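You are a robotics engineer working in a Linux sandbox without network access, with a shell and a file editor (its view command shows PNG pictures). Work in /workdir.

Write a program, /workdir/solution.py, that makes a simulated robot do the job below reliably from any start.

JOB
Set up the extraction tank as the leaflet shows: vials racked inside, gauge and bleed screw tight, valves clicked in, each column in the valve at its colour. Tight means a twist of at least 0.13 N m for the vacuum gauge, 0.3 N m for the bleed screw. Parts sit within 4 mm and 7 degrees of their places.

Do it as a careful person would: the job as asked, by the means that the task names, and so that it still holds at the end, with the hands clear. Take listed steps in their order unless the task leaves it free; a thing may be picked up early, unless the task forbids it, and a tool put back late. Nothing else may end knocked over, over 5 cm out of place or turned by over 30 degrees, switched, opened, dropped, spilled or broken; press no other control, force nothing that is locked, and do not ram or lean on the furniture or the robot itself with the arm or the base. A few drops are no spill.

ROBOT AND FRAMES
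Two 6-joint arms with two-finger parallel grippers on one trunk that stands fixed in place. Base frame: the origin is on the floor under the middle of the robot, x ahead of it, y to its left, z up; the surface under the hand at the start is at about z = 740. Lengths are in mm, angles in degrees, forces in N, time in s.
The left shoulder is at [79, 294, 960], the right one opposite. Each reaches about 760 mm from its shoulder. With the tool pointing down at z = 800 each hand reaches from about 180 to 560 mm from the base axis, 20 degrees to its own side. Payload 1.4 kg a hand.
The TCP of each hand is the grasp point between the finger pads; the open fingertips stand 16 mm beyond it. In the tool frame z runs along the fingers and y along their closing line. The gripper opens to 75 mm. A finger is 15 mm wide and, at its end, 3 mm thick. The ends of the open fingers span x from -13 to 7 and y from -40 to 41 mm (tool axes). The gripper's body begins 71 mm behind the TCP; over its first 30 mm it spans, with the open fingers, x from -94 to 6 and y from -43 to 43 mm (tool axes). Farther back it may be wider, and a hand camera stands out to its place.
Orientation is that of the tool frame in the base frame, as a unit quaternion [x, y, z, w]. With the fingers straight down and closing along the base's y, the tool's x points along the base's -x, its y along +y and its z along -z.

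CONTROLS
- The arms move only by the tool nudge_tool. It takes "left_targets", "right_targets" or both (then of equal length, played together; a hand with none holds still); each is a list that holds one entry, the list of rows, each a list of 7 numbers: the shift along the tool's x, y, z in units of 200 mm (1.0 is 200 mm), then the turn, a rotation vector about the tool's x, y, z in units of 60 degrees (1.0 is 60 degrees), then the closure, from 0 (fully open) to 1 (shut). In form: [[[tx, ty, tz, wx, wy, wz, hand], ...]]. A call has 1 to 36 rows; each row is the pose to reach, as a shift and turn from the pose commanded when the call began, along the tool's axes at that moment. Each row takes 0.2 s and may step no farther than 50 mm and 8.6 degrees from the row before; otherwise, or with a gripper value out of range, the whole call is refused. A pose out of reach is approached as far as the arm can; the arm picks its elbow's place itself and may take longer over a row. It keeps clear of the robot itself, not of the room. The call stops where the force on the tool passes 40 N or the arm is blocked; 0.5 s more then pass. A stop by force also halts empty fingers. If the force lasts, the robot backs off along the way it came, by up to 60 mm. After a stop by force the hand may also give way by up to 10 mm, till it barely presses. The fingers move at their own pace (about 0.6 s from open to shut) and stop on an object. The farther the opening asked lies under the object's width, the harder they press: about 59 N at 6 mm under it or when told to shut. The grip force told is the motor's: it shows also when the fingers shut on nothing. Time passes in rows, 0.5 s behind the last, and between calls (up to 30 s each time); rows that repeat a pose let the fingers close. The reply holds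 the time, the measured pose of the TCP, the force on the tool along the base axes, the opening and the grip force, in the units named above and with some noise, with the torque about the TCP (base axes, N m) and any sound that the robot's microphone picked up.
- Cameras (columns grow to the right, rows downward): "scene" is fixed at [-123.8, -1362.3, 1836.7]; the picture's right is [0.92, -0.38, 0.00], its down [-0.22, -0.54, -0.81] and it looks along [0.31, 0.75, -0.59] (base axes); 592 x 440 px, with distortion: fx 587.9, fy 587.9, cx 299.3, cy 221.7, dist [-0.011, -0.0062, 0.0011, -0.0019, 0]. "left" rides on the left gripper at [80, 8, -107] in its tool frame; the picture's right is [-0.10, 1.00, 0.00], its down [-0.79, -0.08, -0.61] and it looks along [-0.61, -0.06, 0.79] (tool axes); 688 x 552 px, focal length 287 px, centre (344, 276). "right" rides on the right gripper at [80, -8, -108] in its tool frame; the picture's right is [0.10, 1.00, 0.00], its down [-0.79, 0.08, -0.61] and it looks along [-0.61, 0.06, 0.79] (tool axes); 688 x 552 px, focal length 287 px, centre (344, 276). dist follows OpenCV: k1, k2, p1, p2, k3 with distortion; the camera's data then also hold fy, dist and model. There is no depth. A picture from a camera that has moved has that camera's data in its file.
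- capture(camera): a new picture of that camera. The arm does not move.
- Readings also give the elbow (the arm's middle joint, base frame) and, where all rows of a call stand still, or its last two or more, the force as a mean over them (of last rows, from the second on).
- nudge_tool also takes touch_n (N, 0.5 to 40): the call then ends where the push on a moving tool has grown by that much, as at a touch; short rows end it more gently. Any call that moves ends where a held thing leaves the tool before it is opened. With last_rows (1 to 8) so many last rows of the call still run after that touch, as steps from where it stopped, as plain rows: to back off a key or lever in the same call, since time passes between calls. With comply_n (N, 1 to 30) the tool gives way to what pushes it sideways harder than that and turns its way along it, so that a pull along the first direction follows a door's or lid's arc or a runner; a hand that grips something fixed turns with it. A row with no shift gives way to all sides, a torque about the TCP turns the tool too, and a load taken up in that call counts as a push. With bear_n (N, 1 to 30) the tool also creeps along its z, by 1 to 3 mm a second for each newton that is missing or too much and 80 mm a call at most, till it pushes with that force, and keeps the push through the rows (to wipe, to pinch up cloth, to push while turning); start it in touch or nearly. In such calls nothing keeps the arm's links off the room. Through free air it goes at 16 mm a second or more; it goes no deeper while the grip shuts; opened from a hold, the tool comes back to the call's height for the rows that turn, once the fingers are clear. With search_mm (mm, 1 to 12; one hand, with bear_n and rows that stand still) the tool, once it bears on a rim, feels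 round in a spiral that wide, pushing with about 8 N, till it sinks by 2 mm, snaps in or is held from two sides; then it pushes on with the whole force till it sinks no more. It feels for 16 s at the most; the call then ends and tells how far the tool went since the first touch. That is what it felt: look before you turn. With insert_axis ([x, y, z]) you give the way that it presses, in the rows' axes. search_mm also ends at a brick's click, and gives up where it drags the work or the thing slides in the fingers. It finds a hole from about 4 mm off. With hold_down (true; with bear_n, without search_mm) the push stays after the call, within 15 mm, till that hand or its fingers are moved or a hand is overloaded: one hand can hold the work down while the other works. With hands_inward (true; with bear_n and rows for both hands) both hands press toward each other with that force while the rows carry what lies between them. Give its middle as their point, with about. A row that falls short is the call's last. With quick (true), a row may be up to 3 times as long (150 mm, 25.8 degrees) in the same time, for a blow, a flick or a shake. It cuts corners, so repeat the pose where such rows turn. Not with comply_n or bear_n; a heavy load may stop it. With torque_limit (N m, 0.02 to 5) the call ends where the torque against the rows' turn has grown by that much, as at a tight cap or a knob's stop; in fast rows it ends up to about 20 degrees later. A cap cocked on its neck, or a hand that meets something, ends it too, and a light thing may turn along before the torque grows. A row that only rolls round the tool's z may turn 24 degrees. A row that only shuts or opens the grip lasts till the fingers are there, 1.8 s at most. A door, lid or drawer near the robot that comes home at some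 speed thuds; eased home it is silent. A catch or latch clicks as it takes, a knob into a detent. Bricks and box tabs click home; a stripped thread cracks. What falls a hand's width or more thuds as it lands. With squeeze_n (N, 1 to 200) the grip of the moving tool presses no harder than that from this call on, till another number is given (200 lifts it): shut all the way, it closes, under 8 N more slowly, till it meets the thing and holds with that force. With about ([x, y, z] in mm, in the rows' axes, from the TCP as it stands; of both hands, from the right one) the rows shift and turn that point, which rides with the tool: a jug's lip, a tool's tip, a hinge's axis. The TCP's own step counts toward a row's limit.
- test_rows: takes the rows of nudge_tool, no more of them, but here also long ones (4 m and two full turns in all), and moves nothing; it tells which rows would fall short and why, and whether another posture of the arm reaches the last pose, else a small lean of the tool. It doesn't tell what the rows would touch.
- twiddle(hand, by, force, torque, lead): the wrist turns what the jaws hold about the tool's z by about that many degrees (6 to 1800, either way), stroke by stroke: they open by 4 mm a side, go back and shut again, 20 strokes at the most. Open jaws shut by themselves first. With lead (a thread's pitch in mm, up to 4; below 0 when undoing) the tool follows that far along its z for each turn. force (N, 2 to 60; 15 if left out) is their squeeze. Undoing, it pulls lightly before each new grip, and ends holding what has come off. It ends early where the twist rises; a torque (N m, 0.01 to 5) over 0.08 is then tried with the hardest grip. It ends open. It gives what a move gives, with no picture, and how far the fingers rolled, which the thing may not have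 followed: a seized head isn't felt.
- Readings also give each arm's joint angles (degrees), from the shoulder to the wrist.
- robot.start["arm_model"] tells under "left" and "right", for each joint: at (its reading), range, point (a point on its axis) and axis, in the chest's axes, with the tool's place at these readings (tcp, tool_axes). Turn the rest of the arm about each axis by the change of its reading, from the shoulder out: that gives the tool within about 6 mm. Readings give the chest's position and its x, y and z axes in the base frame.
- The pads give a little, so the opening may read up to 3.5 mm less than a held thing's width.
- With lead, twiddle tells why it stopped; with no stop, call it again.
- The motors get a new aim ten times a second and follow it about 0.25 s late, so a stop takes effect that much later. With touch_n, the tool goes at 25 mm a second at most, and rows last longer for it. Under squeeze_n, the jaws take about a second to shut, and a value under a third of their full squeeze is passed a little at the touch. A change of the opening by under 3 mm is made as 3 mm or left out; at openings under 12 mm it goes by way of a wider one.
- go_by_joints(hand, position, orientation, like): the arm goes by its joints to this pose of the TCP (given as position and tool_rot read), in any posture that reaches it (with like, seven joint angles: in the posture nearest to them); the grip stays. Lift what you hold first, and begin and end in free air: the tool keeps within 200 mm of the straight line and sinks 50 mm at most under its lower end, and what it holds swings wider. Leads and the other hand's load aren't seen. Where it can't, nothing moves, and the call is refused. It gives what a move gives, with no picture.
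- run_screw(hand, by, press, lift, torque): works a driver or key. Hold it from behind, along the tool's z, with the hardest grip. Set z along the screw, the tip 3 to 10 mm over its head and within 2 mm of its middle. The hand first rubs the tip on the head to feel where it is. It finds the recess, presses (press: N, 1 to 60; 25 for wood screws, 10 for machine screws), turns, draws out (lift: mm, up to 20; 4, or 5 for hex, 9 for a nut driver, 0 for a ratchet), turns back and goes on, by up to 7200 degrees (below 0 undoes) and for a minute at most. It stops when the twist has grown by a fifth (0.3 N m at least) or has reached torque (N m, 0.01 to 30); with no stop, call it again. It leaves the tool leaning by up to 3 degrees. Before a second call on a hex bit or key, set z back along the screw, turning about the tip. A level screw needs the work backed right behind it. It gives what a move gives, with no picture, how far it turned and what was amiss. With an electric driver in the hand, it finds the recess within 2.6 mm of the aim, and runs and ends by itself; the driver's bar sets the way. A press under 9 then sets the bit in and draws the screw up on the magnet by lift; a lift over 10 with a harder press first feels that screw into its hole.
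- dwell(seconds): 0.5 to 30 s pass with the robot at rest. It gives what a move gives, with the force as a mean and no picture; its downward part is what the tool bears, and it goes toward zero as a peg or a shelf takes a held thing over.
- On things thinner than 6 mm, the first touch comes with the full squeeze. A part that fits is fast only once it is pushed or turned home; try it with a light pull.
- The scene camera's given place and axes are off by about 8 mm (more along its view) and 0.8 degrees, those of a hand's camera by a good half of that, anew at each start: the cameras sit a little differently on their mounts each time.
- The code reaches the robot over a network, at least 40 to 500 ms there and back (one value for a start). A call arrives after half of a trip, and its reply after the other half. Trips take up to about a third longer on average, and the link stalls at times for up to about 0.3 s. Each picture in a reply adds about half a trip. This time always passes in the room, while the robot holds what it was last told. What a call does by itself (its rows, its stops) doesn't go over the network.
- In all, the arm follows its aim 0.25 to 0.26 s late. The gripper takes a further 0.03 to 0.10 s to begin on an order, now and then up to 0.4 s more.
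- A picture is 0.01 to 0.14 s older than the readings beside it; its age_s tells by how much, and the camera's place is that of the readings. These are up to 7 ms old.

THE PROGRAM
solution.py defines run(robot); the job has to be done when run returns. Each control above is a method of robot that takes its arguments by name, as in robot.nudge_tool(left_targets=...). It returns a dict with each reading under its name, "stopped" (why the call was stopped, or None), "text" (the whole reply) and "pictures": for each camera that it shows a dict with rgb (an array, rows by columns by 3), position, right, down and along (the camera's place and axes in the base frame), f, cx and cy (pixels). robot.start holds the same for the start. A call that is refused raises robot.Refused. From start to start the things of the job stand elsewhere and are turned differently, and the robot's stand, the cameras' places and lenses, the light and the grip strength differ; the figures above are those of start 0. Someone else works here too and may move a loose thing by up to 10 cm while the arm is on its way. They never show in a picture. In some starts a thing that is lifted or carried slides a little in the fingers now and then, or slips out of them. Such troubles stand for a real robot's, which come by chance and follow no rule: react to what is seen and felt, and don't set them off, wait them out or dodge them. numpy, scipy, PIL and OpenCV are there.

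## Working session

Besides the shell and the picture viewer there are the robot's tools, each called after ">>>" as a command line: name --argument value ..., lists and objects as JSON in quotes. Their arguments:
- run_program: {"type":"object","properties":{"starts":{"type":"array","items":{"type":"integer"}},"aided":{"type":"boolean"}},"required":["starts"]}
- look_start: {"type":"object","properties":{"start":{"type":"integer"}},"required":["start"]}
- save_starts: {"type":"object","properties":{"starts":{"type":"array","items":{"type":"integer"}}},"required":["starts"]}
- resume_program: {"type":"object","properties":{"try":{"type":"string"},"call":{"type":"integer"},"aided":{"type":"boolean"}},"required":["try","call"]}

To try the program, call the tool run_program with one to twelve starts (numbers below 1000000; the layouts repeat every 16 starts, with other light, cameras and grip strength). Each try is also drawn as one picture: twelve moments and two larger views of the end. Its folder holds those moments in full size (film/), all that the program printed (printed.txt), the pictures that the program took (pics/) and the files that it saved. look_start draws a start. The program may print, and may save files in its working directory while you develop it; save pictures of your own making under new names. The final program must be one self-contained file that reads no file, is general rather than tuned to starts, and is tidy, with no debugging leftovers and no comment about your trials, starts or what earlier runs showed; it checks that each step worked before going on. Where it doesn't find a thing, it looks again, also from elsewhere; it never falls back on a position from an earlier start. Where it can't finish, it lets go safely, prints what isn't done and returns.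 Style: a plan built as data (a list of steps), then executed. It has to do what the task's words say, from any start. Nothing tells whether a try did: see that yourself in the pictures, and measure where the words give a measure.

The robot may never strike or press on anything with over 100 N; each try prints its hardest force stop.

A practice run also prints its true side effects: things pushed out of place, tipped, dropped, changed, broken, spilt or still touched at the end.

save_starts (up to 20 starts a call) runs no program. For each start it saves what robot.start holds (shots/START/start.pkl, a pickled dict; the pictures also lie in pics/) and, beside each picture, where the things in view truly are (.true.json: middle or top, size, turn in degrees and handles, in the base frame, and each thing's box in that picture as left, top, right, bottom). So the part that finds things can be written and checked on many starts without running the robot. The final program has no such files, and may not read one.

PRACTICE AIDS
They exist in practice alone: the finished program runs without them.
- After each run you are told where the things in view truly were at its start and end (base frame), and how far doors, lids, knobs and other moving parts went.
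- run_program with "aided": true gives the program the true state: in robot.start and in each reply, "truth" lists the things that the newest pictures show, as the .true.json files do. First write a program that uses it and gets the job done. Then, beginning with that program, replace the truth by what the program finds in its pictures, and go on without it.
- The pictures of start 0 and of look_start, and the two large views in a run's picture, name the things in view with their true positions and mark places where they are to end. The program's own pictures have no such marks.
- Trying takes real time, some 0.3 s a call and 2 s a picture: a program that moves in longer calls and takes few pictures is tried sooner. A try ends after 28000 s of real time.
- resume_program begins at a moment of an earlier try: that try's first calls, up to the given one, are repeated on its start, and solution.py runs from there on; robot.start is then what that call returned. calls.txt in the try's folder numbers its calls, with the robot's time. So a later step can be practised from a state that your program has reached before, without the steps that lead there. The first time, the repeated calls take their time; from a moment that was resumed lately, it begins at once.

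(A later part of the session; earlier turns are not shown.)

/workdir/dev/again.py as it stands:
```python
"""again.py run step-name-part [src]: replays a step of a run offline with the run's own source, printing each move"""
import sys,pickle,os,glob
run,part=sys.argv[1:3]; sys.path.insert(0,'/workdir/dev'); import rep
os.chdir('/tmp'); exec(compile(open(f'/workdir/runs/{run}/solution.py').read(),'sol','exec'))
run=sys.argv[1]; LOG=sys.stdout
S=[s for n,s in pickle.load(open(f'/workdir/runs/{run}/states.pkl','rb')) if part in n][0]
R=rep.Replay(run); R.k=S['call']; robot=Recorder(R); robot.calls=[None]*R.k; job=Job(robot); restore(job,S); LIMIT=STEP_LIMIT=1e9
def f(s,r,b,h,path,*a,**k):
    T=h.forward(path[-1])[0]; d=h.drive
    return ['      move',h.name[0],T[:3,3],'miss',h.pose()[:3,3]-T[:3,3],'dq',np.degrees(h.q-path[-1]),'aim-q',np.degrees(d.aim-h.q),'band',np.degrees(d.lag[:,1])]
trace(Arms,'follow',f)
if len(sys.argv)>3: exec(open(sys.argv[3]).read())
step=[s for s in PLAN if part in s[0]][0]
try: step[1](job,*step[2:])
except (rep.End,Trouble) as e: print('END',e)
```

```bash
cd /workdir; sed -n 1,149p src/a_motion.py; cat src/e_room.py
```

```text
import re
from collections import namedtuple
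from functools import cached_property, lru_cache
from itertools import product

import cv2
import numpy as np
from scipy.spatial.transform import Rotation

UP = np.array([0.0, 0.0, 1.0])
BENCH = 740.0
JOINTS = [0, 1, 3, 4, 5, 6]
SPRINGS = np.array([80.0, 80.0, 80.0, 10.0, 10.0, 10.0])     # N m per radian
DEAD_BAND = np.radians([0.43, 0.86, 0.6, 0.6, 0.4, 0.52])    # first guess, refined while moving
BACKLASH = np.radians([0.15, 0.06, 0.0, 0.05, 0.08, 0.06])
LINK_MASSES = [1.5, 1.0, 0.45, 0.4, 0.7]
FULL_OPENING = 75.0


class Trouble(Exception):
    """A step did not work as it should."""


# ---------------------------------------------------------------- geometry

def unit(v):
    v = np.asarray(v, float)
    return v / np.maximum(np.linalg.norm(v, axis=-1, keepdims=True), 1e-12)


def norm(v):
    return float(np.linalg.norm(v))


def cross(a, b):
    return np.array([a[1] * b[2] - a[2] * b[1], a[2] * b[0] - a[0] * b[2], a[0] * b[1] - a[1] * b[0]])


def angle_about(axis, a, b):
    """The turn in radians about a unit axis that takes a toward b."""
    return np.arctan2(axis @ cross(a, b), a @ b - (a @ axis) * (b @ axis))


def turn(v):
    return cv2.Rodrigues(np.asarray(v, float))[0]


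def turn_of(R):
    return Rotation.from_matrix(R).as_rotvec()


def frame(p=(0, 0, 0), R=np.eye(3)):
    T = np.eye(4)
    T[:3, :3], T[:3, 3] = R, p
    return T


def inverse(T):
    return frame(-T[:3, :3].T @ T[:3, 3], T[:3, :3].T)


def apply(T, points):
    return np.asarray(points, float) @ T[:3, :3].T + T[:3, 3]


def shifted(T, d):
    return frame(T[:3, 3] + d, T[:3, :3])


def blend(A, B, s):
    return frame(A[:3, 3] + s * (B[:3, 3] - A[:3, 3]),
                 turn(s * turn_of(B[:3, :3] @ A[:3, :3].T)) @ A[:3, :3])


def gap(A, B):
    """Distance in mm and angle in degrees between two frames."""
    return norm(A[:3, 3] - B[:3, 3]), np.degrees(norm(turn_of(A[:3, :3] @ B[:3, :3].T)))


def spin(degrees):
    return turn([0, 0, np.radians(degrees)])


def heading(v):
    return float(np.degrees(np.arctan2(v[1], v[0])))


def wrap(degrees, period=360.0):
    return (degrees + period / 2) % period - period / 2


def tool(p, yaw=0.0, pitch=0.0):
    """Tool frame that faces along yaw; pitch 0 points down, 90 points level. The pads stay upright."""
    return frame(p, spin(yaw) @ turn([0, -np.radians(pitch), 0]) @ np.diag([-1.0, 1.0, -1.0]))


# ---------------------------------------------------------------- arms

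class Chain:
    """Kinematics of one arm."""

    def __init__(self, model, chest):
        self.at = np.radians(np.array(model["at"])[JOINTS])
        self.low, self.high = np.radians(np.array(model["range"])[JOINTS]).T
        self.points = np.array(model["point"])[JOINTS] + chest
        self.axes = unit(np.array(model["axis"])[JOINTS])
        axes = Rotation.from_matrix(np.array(model["tool_axes"]).T).as_matrix()
        self.home = frame(np.array(model["tcp"]) + chest, axes)
        self.home_wrist = self.points[4] + self.axes[4] * (self.axes[4] @ (self.points[5] - self.points[4]))
        self.wrist = apply(inverse(self.home), self.home_wrist)
        self.low[2] = self.at[2] - angle_about(self.axes[1], *np.diff(self.points[1:4], axis=0))    # elbow straight

    def forward(self, q):
        """The tool frame, and a point on and the direction of each joint's axis."""
        R, t = np.eye(3), np.zeros(3)
        points, axes = np.empty((6, 3)), np.empty((6, 3))
        for j in range(6):
            points[j], axes[j] = R @ self.points[j] + t, R @ self.axes[j]
            R = R @ turn(self.axes[j] * (q[j] - self.at[j]))
            t = points[j] - R @ self.points[j]
        return frame(t, R) @ self.home, points, axes

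    def jacobian(self, q):
        T, points, axes = self.forward(q)
        return np.vstack([np.cross(axes, T[:3, 3] - points).T, axes.T])

    def solve(self, T):
        """Joint angles with the elbow up for a tool frame, whatever their ranges; None if it is too far."""
        (post, shoulder, elbow, knee), (pan, pitch, _, _, bend, roll) = self.points[:4], self.axes
        wrist = apply(T, self.wrist)
        first = angle_about(pan, self.home_wrist - post, wrist - post)
        back = turn(-first * pan)
        R, wrist = back @ T[:3, :3] @ self.home[:3, :3].T, post + back @ (wrist - post)
        fifth = np.arccos(np.clip(pitch @ R @ roll * np.sign(pitch @ cross(roll, bend)), -1, 1)) - self.at[4]
        total = angle_about(pitch, turn(fifth * bend) @ roll, R @ roll)
        sixth = angle_about(roll, pitch, (turn(total * pitch) @ turn(fifth * bend)).T @ R @ pitch)
        span = wrist - turn(total * pitch) @ (self.home_wrist - knee) - shoulder
        upper, lower = elbow - shoulder, knee - elbow
        cosine = (span @ span - upper @ upper - lower @ lower) / (2 * norm(upper) * norm(lower))
        if abs(cosine) > 1:
            return None
        third = np.arccos(cosine) + self.low[2] - self.at[2]
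        second = angle_about(pitch, upper + turn(third * pitch) @ lower, span)
        return wrap(self.at + [first, second, third, total - second - third, fifth, sixth], 2 * np.pi)

    def strength(self, q):
        """How many newtons the arm can bear down with before a joint yields too far."""
        return float((0.19 * SPRINGS / np.maximum(1e-3 * np.abs(self.jacobian(q)[2]), 1e-6)).min())


# ---------------------------------------------------------------- keeping clear

AMPLE = 20.0                                      # more clearance than this is of no interest
WRIST_MOTOR = [0, 25, 50, 72]                     # how far the middle of it stands out along the fifth axis
LIFT = np.radians([0, -6, 0, 3, 0, 0])            # a change of posture that raises the hand
ROAM = np.radians([9, 6, 12, 14, 12, 18])         # how far a detour strays at each bend


class Room:
    """What one hand, and what it carries, has to keep clear of."""

    def __init__(self, belief, hand, without=(), alone=False):
        self.hand, self.area = hand, belief.area
        self.floor = min([BENCH] + [apply(thing.pose(), thing.shape.extremes)[:, 2].min() for thing in without])
        solids = [(thing.shape, thing.pose()) for thing in belief.known() if thing not in without and thing.root() is not hand]
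        solids.append((TRUNK, np.eye(4)))
        self.solids = [(shape, inverse(T)) for shape, T in solids]
        self.boxes = np.array([np.sort(apply(T, shape.extremes), 0)[[0, -1]] for shape, T in solids])
        other = belief.other(hand)
        T, joints, axes = other.state()
        links = [spaced(a, b, 40) for a, b in zip(joints[1:4], joints[2:5])] + [joints[4] + 20 * other.side * axes[4]]
        self.balls = np.vstack(links + [apply(T, [[-44, 0, -150], [-50, -25, -80], [-50, 25, -80], [0, 0, -25], [50, 0, -115]])])
        if alone:
            self.balls = self.balls[:0]

    def distance(self, points, margins=0.0):
        """The least distance of some points from the surroundings, less their margins."""
        margins, points = np.broadcast_to(margins, len(points)), np.ascontiguousarray(points.T)
        low, high, height = points.min(1), points.max(1), points[2] - self.floor
        least = min(AMPLE, (height - margins).min() + 2)
        if self.area is None:
            least = min(least, height.min() - 120)
        else:
            # Whatever stands around the job's own parts is taken to rise steeply.
            (_, right), (back, left) = self.area
            beyond = np.maximum(points[0] - back, np.maximum(points[1] - left, right - points[1])) - 20
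            least = min(least, (np.maximum((height - 2.4 * beyond) / 2.6, height - 240) - margins)[beyond > 0].min(initial=AMPLE))
        apart = np.linalg.norm(np.maximum(np.maximum(self.boxes[:, 0] - high, low - self.boxes[:, 1]), 0), axis=1) - margins.max()
        for k in np.argsort(apart):
            if apart[k] > max(least, 0):
                break
            shape, into = self.solids[k]
            local = into[:3, :3] @ points + into[:3, 3:]
            near = (np.abs(local - shape.centre[:, None]) < (shape.half + max(least, 0) + margins.max())[:, None]).all(0)
            if near.any():
                least = min(least, (shape.distance(local[:, near].T) - margins[near]).min())
        for ball in self.balls[np.linalg.norm(self.balls - np.clip(self.balls, low, high), axis=1) < 65 + AMPLE]:
            least = min(least, np.linalg.norm(points - ball[:, None], axis=0).min() - 65)
        return least

    def clearance(self, T, opening):
        """Of the hand at a frame; the farther from the fingertips, the more room is asked for."""
        cloud = gripper(round(opening), self.hand.side).cloud
        return self.distance(apply(T, cloud), 0.045 * (np.linalg.norm(cloud, axis=1) + 10))

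    def arm_room(self, q, opening):
        """Of the forearm and the wrist at a posture, and of the hand from the robot's body."""
        T, joints, axes = self.hand.forward(q)
        wrist = apply(T, self.hand.chain.wrist)
        motor = wrist + np.outer(WRIST_MOTOR, self.hand.side * axes[4])
        links = np.vstack([spaced(joints[2], joints[3], 30), spaced(joints[3], wrist, 20), motor])
        return min(self.distance(links, 46.0), self.hand.trunk_room(q, opening) - 11)

    def passage(self, q, opening):
        """Of the hand, its forearm and its load at a posture."""
        T = self.hand.forward(q)[0]
        least = min(self.clearance(T, opening), self.arm_room(q, opening))
        held = self.hand.held
        return least if held is None else min(least, self.distance(apply(T @ held.local, held.shape.cloud)))

    def course(self, postures, mm=14.0):
        """Postures a short way apart along straight joint moves."""
        out = []
        for a, b in zip(postures, postures[1:]):
            way, degrees = gap(self.hand.chain.forward(a)[0], self.hand.chain.forward(b)[0])
            count = int(max(way, 2.2 * degrees, 3 * np.degrees(np.abs(b - a).max())) / mm) + 1
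            out += [a + (b - a) * (k + 1) / count for k in range(count)]
        return out

    def route(self, start, goal, opening, least_lift=0):
        """Postures to pass on a clear way between two others: with the arm raised as far as is needed, or else by a detour."""
        hand, random = self.hand, np.random.default_rng(least_lift)
        ends = [(hand.chain.forward(q)[0][:3, 3], self.passage(q, opening)) for q in (start, goal)]

        def is_clear(postures, wanted):
            course = self.course(postures)
            return all(hand.leeway(q) > 0 for q in postures if q is not start and q is not goal) and all(
                self.passage(q, opening) > min(wanted, *(least - 1.5 + wanted / 100 * norm(hand.chain.forward(q)[0][:3, 3] - p)
                                                         for p, least in ends))
                for q in (course[k] for k in random.permutation(len(course))))

        for lifts in sorted(product(range(least_lift, 5), repeat=2), key=sum):
            vias = [q + lift * LIFT for q, lift in zip((start, goal), lifts) if lift]
            if is_clear([start, *vias, goal], 15):
                return [*vias, goal]
        trees = [[start]], [[goal]]
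        for k in range(1500):
            wanted, tree, facing = max(15 - k / 50, 4), trees[k % 2], trees[1 - k % 2]
            branch = tree[random.integers(len(tree)) if k % 4 < 2 else 0]
            q = branch[-1] + random.uniform(0.1, 1.2) * (random.uniform(0, 4) * LIFT + random.normal(size=6) * ROAM)
            if is_clear([branch[-1], q], wanted):
                tree.append(branch + [q])
                nearest = min(facing, key=lambda other: norm(other[-1] - q) + 0.2 * len(other))
                if is_clear([q, nearest[-1]], wanted):
                    return (tree[-1] + nearest[::-1])[::1 - 2 * (k % 2)][1:]
        raise Trouble("there is no clear way for the %s hand" % hand.name)


# ---------------------------------------------------------------- moving the hands

class Arms:
    """Moves the hands by what is believed of them."""

    def __init__(self, body, belief):
        self.body, self.belief = body, belief

    def sync(self):
        self.belief.advance(self.body.readings())

    def follow(self, hand, path, wrenches=None, **options):
        done = self.body.follow({hand.name: path}, wrenches and {hand.name: wrenches}, **options)
        self.sync()
        return done

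    def open(self, hand, mm, **options):
        hand.drive.closure = float(np.clip(1 - mm / FULL_OPENING, 0, 1))
        self.body.send({hand.name: [hand.drive.aim] * 3}, **options)
        self.sync()

    def check_hold(self, hand):
        if hand.held is not None and not hand.holds():
            raise Trouble("the %s has slipped out" % hand.held.name)

    def travel(self, hand, goal, opening=None):
        """Goes to a posture by a clear way; by a higher one if it is stopped."""
        if opening is not None:
            hand.drive.closure = 1 - opening / FULL_OPENING
        self.sync()
        for least_lift in range(3):
            room = Room(self.belief, hand)
            course = np.array([hand.q] + room.course([hand.q] + room.route(hand.q, goal, max(hand.opening, opening or 0), least_lift)))
            count = int(0.55 * len(course)) + 2
            along = (1 - np.cos(np.linspace(0, np.pi, count + 1)[1:])) / 2 * (len(course) - 1)
            done = self.follow(hand, list(np.array([np.interp(along, np.arange(len(course)), joint) for joint in course.T]).T))
            self.check_hold(hand)
            if done:
                return
        raise Trouble("the %s arm was stopped on its way" % hand.name)

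    def rise(self, hand, mm):
        """Lifts a hand straight up, as far as it gets."""
        start = hand.pose()
        path = [hand.solve(shifted(start, z * UP)) for z in np.linspace(0, mm, int(abs(mm) / 9) + 2)[1:]]
        path = [q for q in path if q is not None]
        if path:
            self.follow(hand, path)

    def relax(self, hand):
        self.follow(hand, [hand.q] * 2, slop=0)

    def rest_posture(self, hand):
        return hand.solve(tool([270, 440 * hand.side, 1000], 30 * hand.side, 10))

    def park(self, hand):
        self.sync()
        if np.abs(hand.q - self.rest_posture(hand)).max() > 0.15:
            self.travel(hand, self.rest_posture(hand))

    def straight(self, hand, goal, mm=12.0, start=None):
        """Postures along a straight line to a frame."""
        start = hand.pose() if start is None else start
        way, degrees = gap(start, goal)
        count = int(max(way, 2.5 * degrees) / mm) + 1
        path = [hand.solve(blend(start, goal, (k + 1) / count)) for k in range(count)]
        if path[-1] is None:
            raise Trouble("the %s hand can't reach that far" % hand.name)
        return [q for q in path if q is not None]
```

```bash
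cd /workdir; export OPENBLAS_NUM_THREADS=1; grep -h "stopped in" runs/021_start77/log.txt runs/021_start101/log.txt | cut -c1-330 | head -10; awk '$1>=748 && $1<=757' runs/021_start127/log.txt | cut -c1-170; python dev/again.py 021_start127 "valve 5" | grep "move\|lower\|push\|NOT\|plan" | awk '$1>=757 && $1<=812' | cut -c1-200
```

```text
 318   661      <nudge_tool> stopped in row 6 (right hand): the torque grew by the amount asked; the commanded pose is now the measured one stopped in row 6 (right hand): the torque grew by the amount asked; the commanded pose is now the measured one
 324   671      <nudge_tool> stopped in row 4 (right hand): the torque grew by the amount asked; the commanded pose is now the measured one stopped in row 4 (right hand): the torque grew by the amount asked; the commanded pose is now the measured one
 448  1004      <nudge_tool> stopped in row 7 (right hand): the torque grew by the amount asked; the commanded pose is now the measured one stopped in row 7 (right hand): the torque grew by the amount asked; the commanded pose is now the measured one
 454  1014      <nudge_tool> stopped in row 4 (right hand): the torque grew by the amount asked; the commanded pose is now the measured one stopped in row 4 (right hand): the torque grew by the amount asked; the commanded pose is now the measured one
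 635  1446      <nudge_tool> stopped in row 5 (right hand): the arm was blocked; the commanded pose is now the measured one stopped in row 5 (right hand): the arm was blocked; the commanded pose is now the measured one
 649  1466      <nudge_tool> stopped in row 5 (right hand): the arm was blocked; the commanded pose is now the measured one stopped in row 5 (right hand): the arm was blocked; the commanded pose is now the measured one
 666  1503      <nudge_tool> stopped in row 4 (right hand): the arm was blocked; the commanded pose is now the measured one stopped in row 4 (right hand): the arm was blocked; the commanded pose is now the measured one
 355   659      <nudge_tool> stopped in row 3 (right hand): the torque grew by the amount asked; the commanded pose is now the measured one stopped in row 3 (right hand): the torque grew by the amount asked; the commanded pose is now the measured one
 361   667      <nudge_tool> stopped in row 3 (right hand): the torque grew by the amount asked; the commanded pose is now the measured one stopped in row 3 (right hand): the torque grew by the amount asked; the commanded pose is now the measured one
 489   980      <nudge_tool> stopped in row 9 (right hand): the torque grew by the amount asked; the commanded pose is now the measured one stopped in row 9 (right hand): the torque grew by the amount asked; the commanded pose is now the measured one
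 748  1427   look r 
 748  1427 STEP valve 5 clicked in
 748  1427  plan valve [637.  102.1 745.7] axis [-1.  0.  0.] left a-60 w14 [ 4.9  0.  26. ] cost 13.2   1.6s
 751  1440   look l str0.59
 753  1443   straddle (622 102 756 y-2 p29) err [-0.7  0.   1.2] open 28
 754  1444   grasp 13.0/14.4 57N
 756  1446   look l str0.54 val0.74 shift [ 1.   0.  -0.2] 0.2deg
 758  1454       move l [ 420.7 -160.4  900.6] miss [ 1.9 -3.8 -1. ] dq [ 0.   4.7 -9.1  4.4  0.4  0.2] aim-q [-0.4 -3.   8.4 -5.4  0.1 -0.6] band [0.3 1.2 0.4 0.7 0.4 0.3]
 760  1459       move r [ 300.2 -178.1 1090.8] miss [-0.9  0.9 -7.7] dq [-0.2  0.5  1.2 -0.3 -0.9 -0.1] aim-q [-0.   0.4 -1.1 -0.5  0.2  0.1] band [0.3 1.  0.6 0.5 0.5 0.4]
 762  1466       move r [ 269.9 -440.1 1000.1] miss [ 0.7 -1.7  2.4] dq [-0.2 -0.1 -0.5  0.1  0.  -0.1] aim-q [-0.5  0.5  0.5  0.4  0.2 -0.5] band [0.3 1.  0.6 0.5 0.5 0.4]
 763  1467       move l [ 420.8 -160.4  889.6] miss [-2.8  5.4 -3.1] dq [ 0.2 -3.   7.3 -4.2  0.9  0.3] aim-q [-1.1  0.   1.8 -1.2 -1.7 -0.2] band [0.3 1.2 0.4 0.7 0.4 0.3]
 764  1469       move l [ 420.7 -160.5  889.8] miss [-2.8  4.9 -2.8] dq [ 0.1 -2.8  6.6 -3.4  0.5 -0.1] aim-q [-1.1 -0.2  2.5 -2.  -1.3 -0.5] band [0.3 1.2 0.4 0.7 0.4 0.3]
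 765  1470       move l [ 420.7 -160.5  889.8] miss [-2.8  5.9 -4. ] dq [ 0.1 -3.3  8.2 -4.9  0.9  0.3] aim-q [-1.1  0.4  0.9 -0.4 -1.7 -0.3] band [0.3 1.2 0.4 0.7 0.4 0.3]
 766  1472       move l [ 420.7 -160.5  889.8] miss [-3.8  6.6 -3.3] dq [ 0.1 -3.4  7.6 -3.3  0.1 -0.1] aim-q [-1.1  0.4  1.5 -2.1 -0.9 -0.5] band [0.3 1.2 0.4 0.7 0.4 0.3]
 767  1474       move l [ 420.7 -160.5  889.8] miss [-2.4  5.8  0.2] dq [ 0.  -3.2  6.3 -2.7  0.1  0.2] aim-q [-1.   0.2  2.8 -2.7 -0.9 -0.2] band [0.3 1.2 0.4 0.7 0.4 0.3]
 768  1475       move l [ 418.3 -154.7  877.6] miss [-0.1  5.   8.1] dq [-0.  -3.5  6.7 -5.1  1.9  0.1] aim-q [-0.9  0.5  2.4 -0.3 -2.7 -0.1] band [0.3 1.2 0.4 0.7 0.4 0.3]
 768  1475    lower [-2.4  6.  14.1] -> [-1.2 10.4 10.1] F [ 0.3 -4.   3. ]
 769  1476       move l [ 418.2 -149.7  885.6] miss [-1.1  5.6 -2.6] dq [ 0.  -2.2  6.1 -5.3  1.2  0.1] aim-q [-1.   1.1  4.   0.9 -6.6 -0. ] band [0.3 1.2 0.4 0.7 0.4 0.3]
 769  1476     push 5 [-1.5 15.6  7.7] F [-0.1 -3.   7.7] lean 4.5
 770  1477       move l [ 417.1 -144.1  883. ] miss [-1.8  7.2  2.4] dq [ 0.  -3.2  7.5 -7.1  1.6  0. ] aim-q [-1.   0.2  1.6  1.7 -2.4  0. ] band [0.3 1.2 0.4 0.7 0.4 0.3]
 771  1477   NOT ENTERED [-4.8 18.7 10.9] lean 7.0 
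 772  1479       move l [ 413.9 -138.7  899.6] miss [-5.2  7.4 -7.6] dq [ 0.1 -2.9  6.7 -4.4 -1.6 -0.3] aim-q [-1.1 -2.3  1.6  0.4  0.8 -0.3] band [0.3 0.7 0.5 1.3 0.2 0.3]
 775  1483       move l [ 422.1 -158.6  890.1] miss [ 1.5 -1.  12.3] dq [-0.1 -1.2 -0.  -0.3  0.1  0.2] aim-q [-1.   0.2  2.9 -2.2  0.7 -0.5] band [0.3 0.7 0.5 1.3 0.2 0.3]
 776  1484       move l [ 420.4 -160.2  889.8] miss [ 2.   0.2 13. ] dq [-0.2 -0.7 -1.2  1.   0.4  0.1] aim-q [-0.3 -0.3  4.1 -3.5  0.4 -0.4] band [0.3 0.7 0.5 1.3 0.2 0.3]
 777  1486       move l [ 420.4 -160.2  889.8] miss [ 1.4  0.5 11. ] dq [-0.1 -0.7 -0.8  0.9  0.4  0.1] aim-q [-0.4 -0.3  3.7 -3.4  0.3 -0.4] band [0.3 0.7 0.5 1.3 0.2 0.3]
 778  1487       move l [ 420.4 -160.2  889.8] miss [1.2 1.1 7.1] dq [-0.1 -0.7  0.1  0.1  0.5  0.1] aim-q [-0.4 -0.3  2.8 -2.6  0.3 -0.4] band [0.3 0.7 0.5 1.3 0.2 0.3]
 779  1489       move l [ 420.4 -160.2  889.8] miss [1.8 0.2 6.2] dq [-0.1 -0.6  0.2 -0.6  0.6  0.1] aim-q [-0.4 -0.5  2.7 -1.9  0.2 -0.4] band [0.3 0.7 0.5 1.3 0.2 0.3]
 780  1490       move l [ 422.2 -160.   886.8] miss [ 0.3  1.2 -0.5] dq [-0.  -0.7  2.  -1.8  0.7  0. ] aim-q [-0.5 -0.4  0.9 -0.6  0.1  0.3] band [0.3 0.7 0.5 1.3 0.2 0.3]
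 781  1491       move l [ 422.2 -160.   877.5] miss [ 0.2  2.8 11.6] dq [-0.  -0.9 -0.1  1.5  1.2  0.3] aim-q [-0.4 -0.1  2.1 -1.3 -0.4  0. ] band [0.3 0.7 0.5 1.3 0.2 0.3]
 781  1491    lower [ 2.3 -0.2 20.3] -> [ 3.   3.  13.5] F [-1.1  3.4 -0.2]
 782  1492       move l [ 422.5 -157.1  889.1] miss [-1.9  2.6 -3.1] dq [ 0.   0.3 -0.9  2.5 -1.1  0.4] aim-q [-0.5  0.6  3.9 -1.4 -2.8 -0.1] band [0.3 0.7 0.5 1.3 0.2 0.3]
 782  1492     push 5 [ 0.4  6.2 10.3] F [-0.6  3.5  2.3] lean 1.1
 783  1494       move l [ 420.7 -154.5  886.1] miss [-0.7  2.7  2.7] dq [ 0.   0.4 -1.1  2.2  0.6  0.5] aim-q [-0.5 -1.4  3.1 -2.   0.2 -0.2] band [0.3 0.7 0.5 1.3 0.2 0.3]
 783  1494   NOT ENTERED [-0.2  9.6 13. ] lean 2.2 
 784  1495       move l [ 420.  -151.8  899.7] miss [-1.1  2.8  3.1] dq [ 0.   0.2 -1.1  2.3  0.3  0.7] aim-q [-0.5 -2.7  3.1 -2.1  0.5 -0.4] band [0.3 0.7 0.4 1.3 0.2 0.2]
 787  1502       move r [ 356.4 -321.  1021.2] miss [ 0.8 -0.9 -0.6] dq [ 0.2  0.3 -0.3 -0.1  0.6  0.4] aim-q [-0.   0.2 -0.4  0.5 -1.3 -0.9] band [0.3 1.  0.6 0.5 0.5 0.4]
 789  1507       move r [ 270.3 -440.2 1000. ] miss [-1.8  2.2  3.7] dq [-0.1 -0.8 -0.1  0.6 -0.6 -0.7] aim-q [-0.6 -1.   0.9 -1.   0.3  0.5] band [0.3 1.  0.6 0.5 0.5 0.4]
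 790  1509       move l [ 420.7 -161.9  890.7] miss [ 3.2 -1.8 12.7] dq [-0.1 -1.1  0.4 -1.8  1.2  0.1] aim-q [-0.4 -0.2  3.5 -2.7 -0.7 -0.7] band [0.3 0.7 0.4 1.3 0.2 0.2]
 791  1510       move l [ 420.7 -161.9  890.8] miss [ 2.8 -1.5  5.8] dq [-0.1 -0.8  1.1 -2.3  0.9 -0.3] aim-q [-0.4 -0.4  2.8 -2.2 -0.4 -0.3] band [0.3 0.7 0.4 1.3 0.2 0.2]
 792  1512       move l [ 420.7 -161.9  890.7] miss [ 3.3 -3.3 12.7] dq [-0.1  0.8 -3.6  0.8  0.9 -0.1] aim-q [-0.4 -2.   7.5 -5.2 -0.4 -0.3] band [0.3 0.7 0.4 1.3 0.2 0.2]
 793  1513       move l [ 420.7 -161.9  890.7] miss [ 2.  -0.3 -2. ] dq [-0.1 -0.5  2.2 -2.9  0.9 -0.1] aim-q [-0.4 -0.8  1.7 -1.5 -0.4 -0.2] band [0.3 0.8 0.1 0.8 0.2 0.2]
 794  1515       move l [ 420.7 -161.9  890.7] miss [ 2.  -3.3 16.3] dq [-0.1  0.8 -5.2  2.7 -0.   0. ] aim-q [-0.3 -1.6  7.  -4.4 -0.3 -0.3] band [0.3 0.8 0.1 0.8 0.2 0.2]
 795  1516       move l [ 422.6 -165.3  897.4] miss [ 1.5 -4.4 28. ] dq [-0.   0.8 -7.6  4.  -0.   0.1] aim-q [-0.4 -3.2  9.5 -5.7 -0.3 -0.4] band [0.3 0.8 0.1 0.8 0.2 0.2]
 795  1516    lower [ 2.2 -4.2 30.1] -> [  4.2 -10.   48.7] F [-1.6  2.   1.3]
 796  1517       move l [ 424.  -169.7  925.3] miss [ -3.3  -2.6 -11.2] dq [ 0.   0.2 -0.6  1.2 -4.2  0. ] aim-q [-0.4 -0.6  3.5 -1.7 -0.7 -0.2] band [0.3 0.8 0.1 0.8 0.2 0.2]
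 796  1517     push 5 [ -1.3 -13.2  36.8] F [0.9 1.2 0.2] lean 5.4
 797  1518       move l [ 420.7 -172.2  914.1] miss [ 0.  -2.2  6.6] dq [ 0.  -0.3 -1.1  0.2 -0.6  0. ] aim-q [-0.4 -2.1  2.9 -1.8  0.2 -0.3] band [0.3 0.8 0.1 0.8 0.2 0.2]
 798  1519       move l [ 420.8 -174.4  920.7] miss [ -4.7  -0.5 -21.7] dq [ 0.   0.   2.1  0.1 -4.   0. ] aim-q [-0.4 -0.4  0.7 -0.4 -0.8 -0.1] band [0.3 0.8 0.1 0.8 0.2 0.2]
 798  1519     push 5 [ -8.5 -16.3  21.1] F [ 0.3 -1.2  0.4] lean 8.9
 799  1521       move l [ 416.  -174.9  899. ] miss [-0.6 -0.5  0.7] dq [ 0.  -0.4  0.3  0.  -0.5  0. ] aim-q [-0.4 -2.   1.6 -1.7  0.2 -0.3] band [0.3 0.8 0.1 0.8 0.2 0.2]
 800  1522       move l [ 415.4 -175.3  899.7] miss [-5.1 -1.4 -7.4] dq [ 0.  -0.2 -0.2  1.3 -3.7  0. ] aim-q [-0.4 -0.2  3.1 -1.8 -0.9 -0.2] band [0.3 0.8 0.1 0.8 0.2 0.2]
 800  1522     push 5 [-16.5 -18.8  14.2] F [-0.4  1.4  0.5] lean 12.8
 801  1523       move l [ 410.3 -176.8  892.3] miss [-0.7 -1.   8.9] dq [ 0.  -0.9 -0.5  0.6 -0.5  0. ] aim-q [-0.4 -1.5  2.3 -2.2  0.2 -0.3] band [0.3 0.8 0.1 0.8 0.2 0.2]
 801  1523   NOT ENTERED [-17.3 -20.3  23.1] lean 13.4 
 804  1526       move l [ 419.8 -161.7  889.8] miss [ 1.9 -1.8 12. ] dq [-0.2  0.2 -3.2  2.  -0.4 -0.1] aim-q [-0.8 -1.   5.1 -3.6  0.4 -0.5] band [0.3 0.8 0.1 0.8 0.2 0.2]
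 805  1528       move l [ 419.9 -161.8  890.1] miss [ 0.1 -1.7  6.2] dq [ 0.   0.3 -2.1  1.4 -0.3 -0. ] aim-q [-0.4 -1.   3.9 -3.   0.3 -0.2] band [0.3 0.8 0.1 0.8 0.2 0.2]
 806  1529       move l [ 419.9 -161.8  890.1] miss [-0.5  0.3 -0.2] dq [ 0.   0.1 -0.5  0.7 -0.3 -0. ] aim-q [-0.4 -0.9  2.3 -2.4  0.3 -0.2] band [0.3 0.8 0.1 0.9 0.3 0.2]
 807  1530       move l [ 419.3 -161.6  877.9] miss [ 0.9 -1.3  8.6] dq [-0.  -0.6 -0.4  0.   0.3  0.1] aim-q [-0.4 -0.3  2.6 -2.3 -0.  -0.3] band [0.3 0.8 0.1 0.9 0.3 0.2]
 807  1530    lower [-2.   0.1 13.6] -> [-0.8 -1.6 10.3] F [ 0.1 -2.1  0.6]
 808  1532       move l [ 420.2 -162.8  886.4] miss [-0.4  1.2 -3.4] dq [ 0.  -0.4  1.6 -1.   0.   0. ] aim-q [-0.4  1.5  1.6 -0.4 -4.3 -0.2] band [0.3 0.8 0.1 0.9 0.3 0.2]
 808  1532     push 5 [-1.3 -0.3  6.9] F [ 1.1 -3.6  4. ] lean 0.4
 809  1533       move l [ 419.7 -161.6  883.1] miss [ 0.6 -0.1  6. ] dq [ 0.   0.  -0.9  0.6  0.7  0.2] aim-q [-0.4 -0.9  3.1 -2.9 -0.4 -0.4] band [0.3 0.8 0.1 0.9 0.3 0.2]
 809  1533   NOT ENTERED [-0.3 -0.4 13. ] lean 1.1 
 810  1534       move l [ 420.3 -161.7  899.9] miss [-0.5  0.5  7.2] dq [ 0.  -0.2 -1.2  1.6  0.   0. ] aim-q [-0.4 -2.2  3.2 -2.2  0.3 -0.2] band [0.3 0.7 0.1 0.6 0.3 0.2]
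```

```bash
cd /workdir; ls; cat dev/build.sh; wc -l src/*.py; diff -r src src_v20 && echo same
```

```text
dev
old
pics
runs
shots
solution.py
src
src_ctx3
src_v10
src_v12
src_v13
src_v14
src_v15
src_v18
src_v19
src_v20
start0
v
#!/bin/bash
cd /workdir; cat src/*.py "$@" > solution.py; python -c "import ast;ast.parse(open('solution.py').read())"; wc -l solution.py
   307 src/a_motion.py
   188 src/b_shapes.py
   517 src/c_sight.py
   283 src/d_search.py
   178 src/e_room.py
   434 src/f_eyes.py
   234 src/g_grips.py
   563 src/h_hands.py
   196 src/i_job.py
  2900 total
same
```

```bash
cd /workdir; cat src/g_grips.py
```

```text
# ---------------------------------------------------------------- choosing grips

Grip = namedtuple("Grip", "frame width cost")     # the tool's frame within the thing's
Stance = namedtuple("Stance", "cost frame opening")

HOVER = 14.0                                      # how far over its seat's mouth a thing is held for a last look
TIPS, PADS = (1, 0, 11.5), (-1, 0, 7)             # points between the fingers that a thing's axis may pass through
BULGES = [(-90, 0, -71), (80, 0, -107)]           # the back of the gripper, and the camera
ROUND_GRIPS = {"vial": [59, 45], "valve": [25.5], "gauge": [25], "screw": [20.5], **dict.fromkeys(COLOURS, [60, 45, 32])}
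PITCHES = [-135, -120, -105, -90, -75, -60, -45, -38, -30, -15, 0, 15, 30, 45, 55, 65, 75, 82, 90, 105, 120, 135, 142]
LONG_GRIPS = {"rack": (48, 28.0, PADS), "lid": (20.5, 30.2, TIPS)}
TABS = [(-96, 0, 61), (96, 0, 61)]                # the rack's handles, for where no finger fits beside it


@lru_cache(maxsize=None)
def grips(kind):
    """The ways to hold a kind of thing."""
    shape, found = SHAPES[kind], []
    if kind in LONG_GRIPS:
        height, width, pinch = LONG_GRIPS[kind]
        for yaw, pitch in product((0, 180), (-15, 0, 12, 24)):
            found += [Grip(tool([x, 0, height], yaw, pitch) @ frame(np.negative(pinch)), width, abs(x) / 12 + abs(pitch) / 25)
                      for x in (-34, -17, 0, 17, 34)]
            found += [Grip(tool(tab, yaw + 90, pitch) @ frame(np.negative(TIPS)), 7.4, 18 + abs(pitch) / 25)
                      for tab in TABS if kind == "rack"]
        return found
    for rank, height in enumerate(ROUND_GRIPS[kind]):
        width = 2 * max(radius for _, _, radius, low, high in shape.rods if low <= height <= high)
        for pitch in PITCHES + [-165, -150, 150, 165, 180] * (kind in THREADS):
            for pinch in (PADS, TIPS):
                T = tool([0, 0, height], 0, pitch) @ frame(np.negative(pinch))
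                snag = -gripper(round(width), 1).distance(apply(inverse(T), shape.cloud)).min()
                end_on = kind == "valve" and -60 < pitch < -20           # the camera would look down its axis
                if snag < 2.6:
                    found.append(Grip(T, width, abs(pitch - 15) / 70 + (pinch is TIPS) + 0.3 * rank + 2.5 * (snag > 1) + 3 * end_on))
    if kind == "valve":                           # end to end, for one that lies where no finger fits beside it
        lying = frame(shape.centre, turn([0, -np.pi / 2, 0]))
        found += [Grip(lying @ tool([0, 0, 0], yaw, pitch) @ frame(np.negative(TIPS)), 2 * shape.half[2], 3 + abs(pitch) / 40)
                  for yaw in (-90, 90) for pitch in (-30, -15, 0, 15, 30, 45)]
    return found


def tilt_of(T):
    """By how many degrees a tool frame is off pointing straight down."""
    return np.degrees(np.arccos(np.clip(-T[2, 2], -1, 1)))


def lift_of(thing):
    return max(0.0, thing.sunk_to - thing.pose()[2, 3]) + 28


def alike(thing, T):
    """Frames in which a thing would look the same as in a given one."""
    if thing.big:
        return [T]
    axis, height = T[:3, 2], ROUND_GRIPS[thing.kind][0]
    if abs(axis[2]) > 0.985:
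        R = np.diag([1.0, np.sign(axis[2]), np.sign(axis[2])])
        return [frame(T[:3, 3] + height * (axis - R[:, 2]), spin(angle) @ R) for angle in range(0, 360, 15)]
    level = unit(cross(UP, axis))
    R = np.c_[cross(level, axis), level, axis]
    return [frame(T[:3, 3], R @ spin(angle)) for angle in (0, 180, 13, -13, 167, 193, 25, -25, 155, 205)]


# Ways to straddle a thing: cost, room at each finger, a shift across and along it, a turn and a lean.
STRADDLES = [(0, 7, 0, 0, 0, 0), (1.2, 4.5, 0, 0, 0, 0), (2.2, 2.5, 0, 0, 0, 0)]
SKEW_STRADDLES = sorted(STRADDLES + [(2.4 + 0.5 * abs(across) + 0.2 * abs(along) + 0.05 * abs(degrees), 4, across, along, degrees, 0)
                                     for across in (0, -2, 2, -4.5, 4.5, -7, 7) for along in (0, -4, 4) for degrees in (0, -20, 20)])
LEANING_STRADDLES = STRADDLES + [(2.4 + 0.3 * abs(lean), 6, 0, 0, 0, lean) for lean in (-7, 7, -12, 12, -17, 17)]


class Stances:
    """Rates how a hand can come straight down to take up, or to put down, a thing that has a frame."""

    def __init__(self, room, thing, T, rise, taking, tight=0.0):
        self.room, self.hand, self.frames, self.rise = room, room.hand, alike(thing, T), rise
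        self.tight = tight                        # the least clearance that will do
        self.care = 1 if taking else 2
        self.widest = 0 if thing.big else 2 * thing.shape.rods[:, 2].max()
        self.straddles, self.skews = STRADDLES, [0]
        if taking and (thing.big or abs(T[2, 2]) < 0.3):
            self.straddles = LEANING_STRADDLES if thing.big else SKEW_STRADDLES
            self.skews += [-28, 28] * (thing.kind == "valve")            # for more reach; the pads turn it square
        self.watched = not (taking or thing.big) and rise < 30 and T[2, 2] > 0.9
        self.reached, self.rated = {}, {}

    def awkwardness(self, T, q, leeway):
        tilt, bend = tilt_of(T), abs(np.degrees(q[4]) - 90)
        return (self.care * (max(0, tilt - 30) / 25 + max(0, tilt - 56) / 6) + 6 * abs(T[2, 1]) + 20 * max(0, abs(T[2, 1]) - 0.27)
                + 4 * (self.care - 1) * max(0, T[2, 0] - 0.35)
                + max(0, 14 - leeway) / 5 + bend / 100 + max(0, bend - 38) ** 2 / 200 + 0.25 * abs(q[5]))

    def is_blind(self, T):
        """Whether something hides a shallow seat from the camera of a hand that hovers over a frame."""
        eye, mouth = apply(T, self.hand.camera.local[:3, 3]) + self.rise * UP, self.frames[0][:3, 3] + (self.rise - HOVER + 4) * UP
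        return self.watched and self.room.distance(np.linspace(eye, mouth, 24)[:-2]) < 2

    def reachable(self, grip, near=None):
        """The tool frames in reach for a grip, each with what its posture costs."""
        if id(grip) not in self.reached:
            options = []
            for T, skew in product((T @ grip.frame for T in self.frames), self.skews):
                T = turned(T, apply(T, TIPS), skew) if skew else T
                in_the_open = T[2, 2] < 0.1 and apply(T, BULGES)[:, 2].min() > BENCH
                low = self.hand.solve(T, False) if in_the_open else None
                high = None if low is None else self.hand.solve(shifted(T, self.rise * UP), False)
                leeway = 0 if high is None else min(self.hand.leeway(low), self.hand.leeway(high))
                if leeway > 1:
                    way = 0 if near is None else np.abs(high - near).max()
                    options.append((self.awkwardness(T, low, leeway) + 2 * way + abs(skew) / 4 + 2.5 * self.is_blind(T), T, skew))
            self.reached[id(grip)] = sorted(options, key=lambda option: option[0])
        return self.reached[id(grip)]

    def bound(self, grip):
        """What a grip costs here at least."""
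        if id(grip) in self.rated:
            return self.rated[id(grip)].cost
        return self.reachable(grip)[0][0] if self.reachable(grip) else np.inf

    def best(self, grip, near=None):
        if id(grip) not in self.rated:
            best = Stance(np.inf, None, None)
            for (cost, T, skew), (extra, slack, across, along, degrees, lean) in product(self.reachable(grip, near), self.straddles):
                if cost + extra < best.cost and not (skew and extra):
                    opening, least = max(grip.width, self.widest - 1) + 2 * slack + abs(skew) / 7, 5.0
                    ahead = cross(UP, T[:3, 1])
                    S = twisted(T, np.r_[across * T[:3, 1] + along * ahead, np.radians(degrees * UP + lean * ahead)], apply(T, TIPS))
                    for z in (0, 10, 22, 36, self.rise):
                        if least > self.tight and z <= self.rise and cost + extra + 0.6 * (5 - least) < best.cost:
                            least = min(least, self.room.clearance(shifted(S, z * UP), opening))
                    total = cost + extra + 0.6 * (5 - least)
                    q = self.hand.solve(S) if least > self.tight and total < best.cost else None
                    if q is not None and self.room.arm_room(q, opening) > 2 * self.tight:
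                        trunk = self.hand.trunk_room(q, opening)
                        if trunk > 14 + 0.5 * self.tight:
                            best = min(best, Stance(total + max(0, 30 - trunk) / 7, S, opening), key=lambda stance: stance.cost)
            self.rated[id(grip)] = best
        return self.rated[id(grip)]


def nowhere(places):
    return np.zeros(len(places), bool)


class Planner:
    """Chooses the hand and the grip for a transfer, and a stop on the way where one grip won't do."""

    def __init__(self, belief, thing, tight=0.0):
        self.belief, self.thing, self.tight = belief, thing, tight
        self.rooms = [Room(belief, hand, [thing], alone=True) for hand in belief.hands.values()]
        self.others = [other for other in belief.known() if other is not thing and other.root() not in belief.hands.values()]
        self.source = [Stances(room, thing, thing.pose(), lift_of(thing), True, tight) for room in self.rooms]

    def at(self, seat):
        return [Stances(room, self.thing, seat_frame(seat), seat.depth + HOVER, False, self.tight) for room in self.rooms]

    def options(self, ends):
        """Each grip of each hand with its own cost, and what it costs at least at one end of a transfer; the cheapest first."""
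        options = [(grip.cost + 3 * self.thing.failed.count((end.hand.name, id(grip))), end.bound(grip), side, grip)
                   for side, end in enumerate(ends) for grip in grips(self.thing.kind)]
        return sorted(options, key=lambda option: option[0] + option[1])

    def transfer(self, ends, others, limit=np.inf):
        """The least cost under a limit of a transfer between two places, and its hand and grip."""
        choice = None
        for own, bound, side, grip in self.options(ends):
            if own + bound >= limit:
                break
            here, there = ends[side], others[side]
            if own + bound + there.bound(grip) < limit and own + here.best(grip).cost + there.bound(grip) < limit:
                cost = own + here.best(grip).cost + there.best(grip).cost
                if cost < limit:
                    limit, choice = cost, (here.hand, grip)
        return limit, choice

    def sidelined(self, y):
        """By how much a place is too near to the sides of the job's area, where other people's things may stand."""
        right, left = self.belief.area[:, 1]
        return np.maximum(0, 85 - np.minimum(y - right, left - y))

    def open_spots(self, keep_off):
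        """Handy places on the bench with room around them."""
        (front, right), (back, left) = self.belief.area
        spots = np.array([[x, y, BENCH + 7] for x in np.arange(front + 22, back - 20, 12) for y in np.arange(right + 15, left - 10, 12)])
        free = np.min([other.shape.distance(apply(inverse(other.pose()), spots)) for other in self.others], 0)
        reach = np.min([np.linalg.norm(spots[:, :2] - room.hand.chain.points[0, :2], axis=1) for room in self.rooms], 0)
        merit = (np.minimum(free, 70) + 0.4 * np.minimum(spots[:, 0] - front, 60) - 0.15 * np.abs(reach - 330)
                 - 0.05 * np.linalg.norm(spots - self.thing.middle(), axis=1) - 0.6 * self.sidelined(spots[:, 1]))
        merit[(free < 26) | keep_off(spots[:, :2])] = -np.inf
        for _ in range(8):
            if np.isfinite(merit.max()):
                spot = spots[merit.argmax()]
                merit[np.linalg.norm(spots - spot, axis=1) < 110] = -np.inf
                yield spot

    def stops(self, keep_off, tilts):
        """Places to put the thing down, each with a surcharge: on the bench, and in empty holes."""
        thing, seats = self.thing, []
        stands = int(thing.kind in THREADS and thing.pose()[2, 2] > -0.7)
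        poses = [(0, 0)] * stands + list(product(range(0, 360, 45), tilts[stands:]))
        for spot, (yaw, tilt) in product(self.open_spots(keep_off), poses):
            R = Rotation.from_euler("ZY", (yaw, tilt), degrees=True).as_matrix()
            place = np.r_[(spot - R @ thing.shape.centre)[:2], BENCH - (thing.shape.extremes @ R[2]).min()]
            rolls_off = (1 + 2 * (thing.kind == "vial")) * abs(R[1, 2]) * max(0, 1.5 - (spot[0] - self.belief.area[0, 0]) / 80)
            extra = 2 * (thing.kind == "vial") + rolls_off + abs(wrap(tilt, 90)) / 4 + 6 * stands * (tilt > 0)
            extra += self.sidelined(spot[1]) ** 2 / 400
            seats.append((extra + norm(place - thing.middle()) / 150, Seat(None, frame(place, R), 10)))
        for holder in (other for other in self.others if other.kind == HOLDER_OF.get(thing.kind)):
            floor, mouth = HOLDERS[holder.kind]
            for x in STORES:
                top = apply(holder.pose(), [[x, 0, mouth + 10]])
                if all(other.shape.distance(apply(inverse(other.pose()), top))[0] > 12
                       for other in self.others + [thing] if other is not holder):
                    seats.append((2.0, Seat(holder, frame([x, 0, floor]), mouth - floor, 5)))
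        return sorted(seats, key=lambda pair: pair[0])

    def plan(self, seat, keep_off=nowhere, aside=False):
        """The cost, the hand, the grip and the seat of the next transfer, if there is one; with aside, of one to a stop."""
        goal = seat and self.at(seat)
        best, choice = (np.inf, None) if aside else self.transfer(self.source, goal)
        first = seat
        if best > 11 and not self.thing.big:
            best -= 4
            for extra, stop in self.stops(keep_off, (90, 105, 120) if self.thing.pose()[2, 2] < -0.7 else (90,)):
                between = self.at(stop)
                least = min(sum(self.options(goal)[0][:2]), 40) if goal else 0
                cost, leg = self.transfer(self.source, between, best - extra - least)
                if leg:
                    onward, second = self.transfer(goal, between, best - extra - cost) if goal else (0, True)
                    onward = onward if second else 40
                    if extra + cost + onward < best - 0.3:
                        best, choice, first = extra + cost + onward, leg, stop
        return choice and (best, *choice, first)
```

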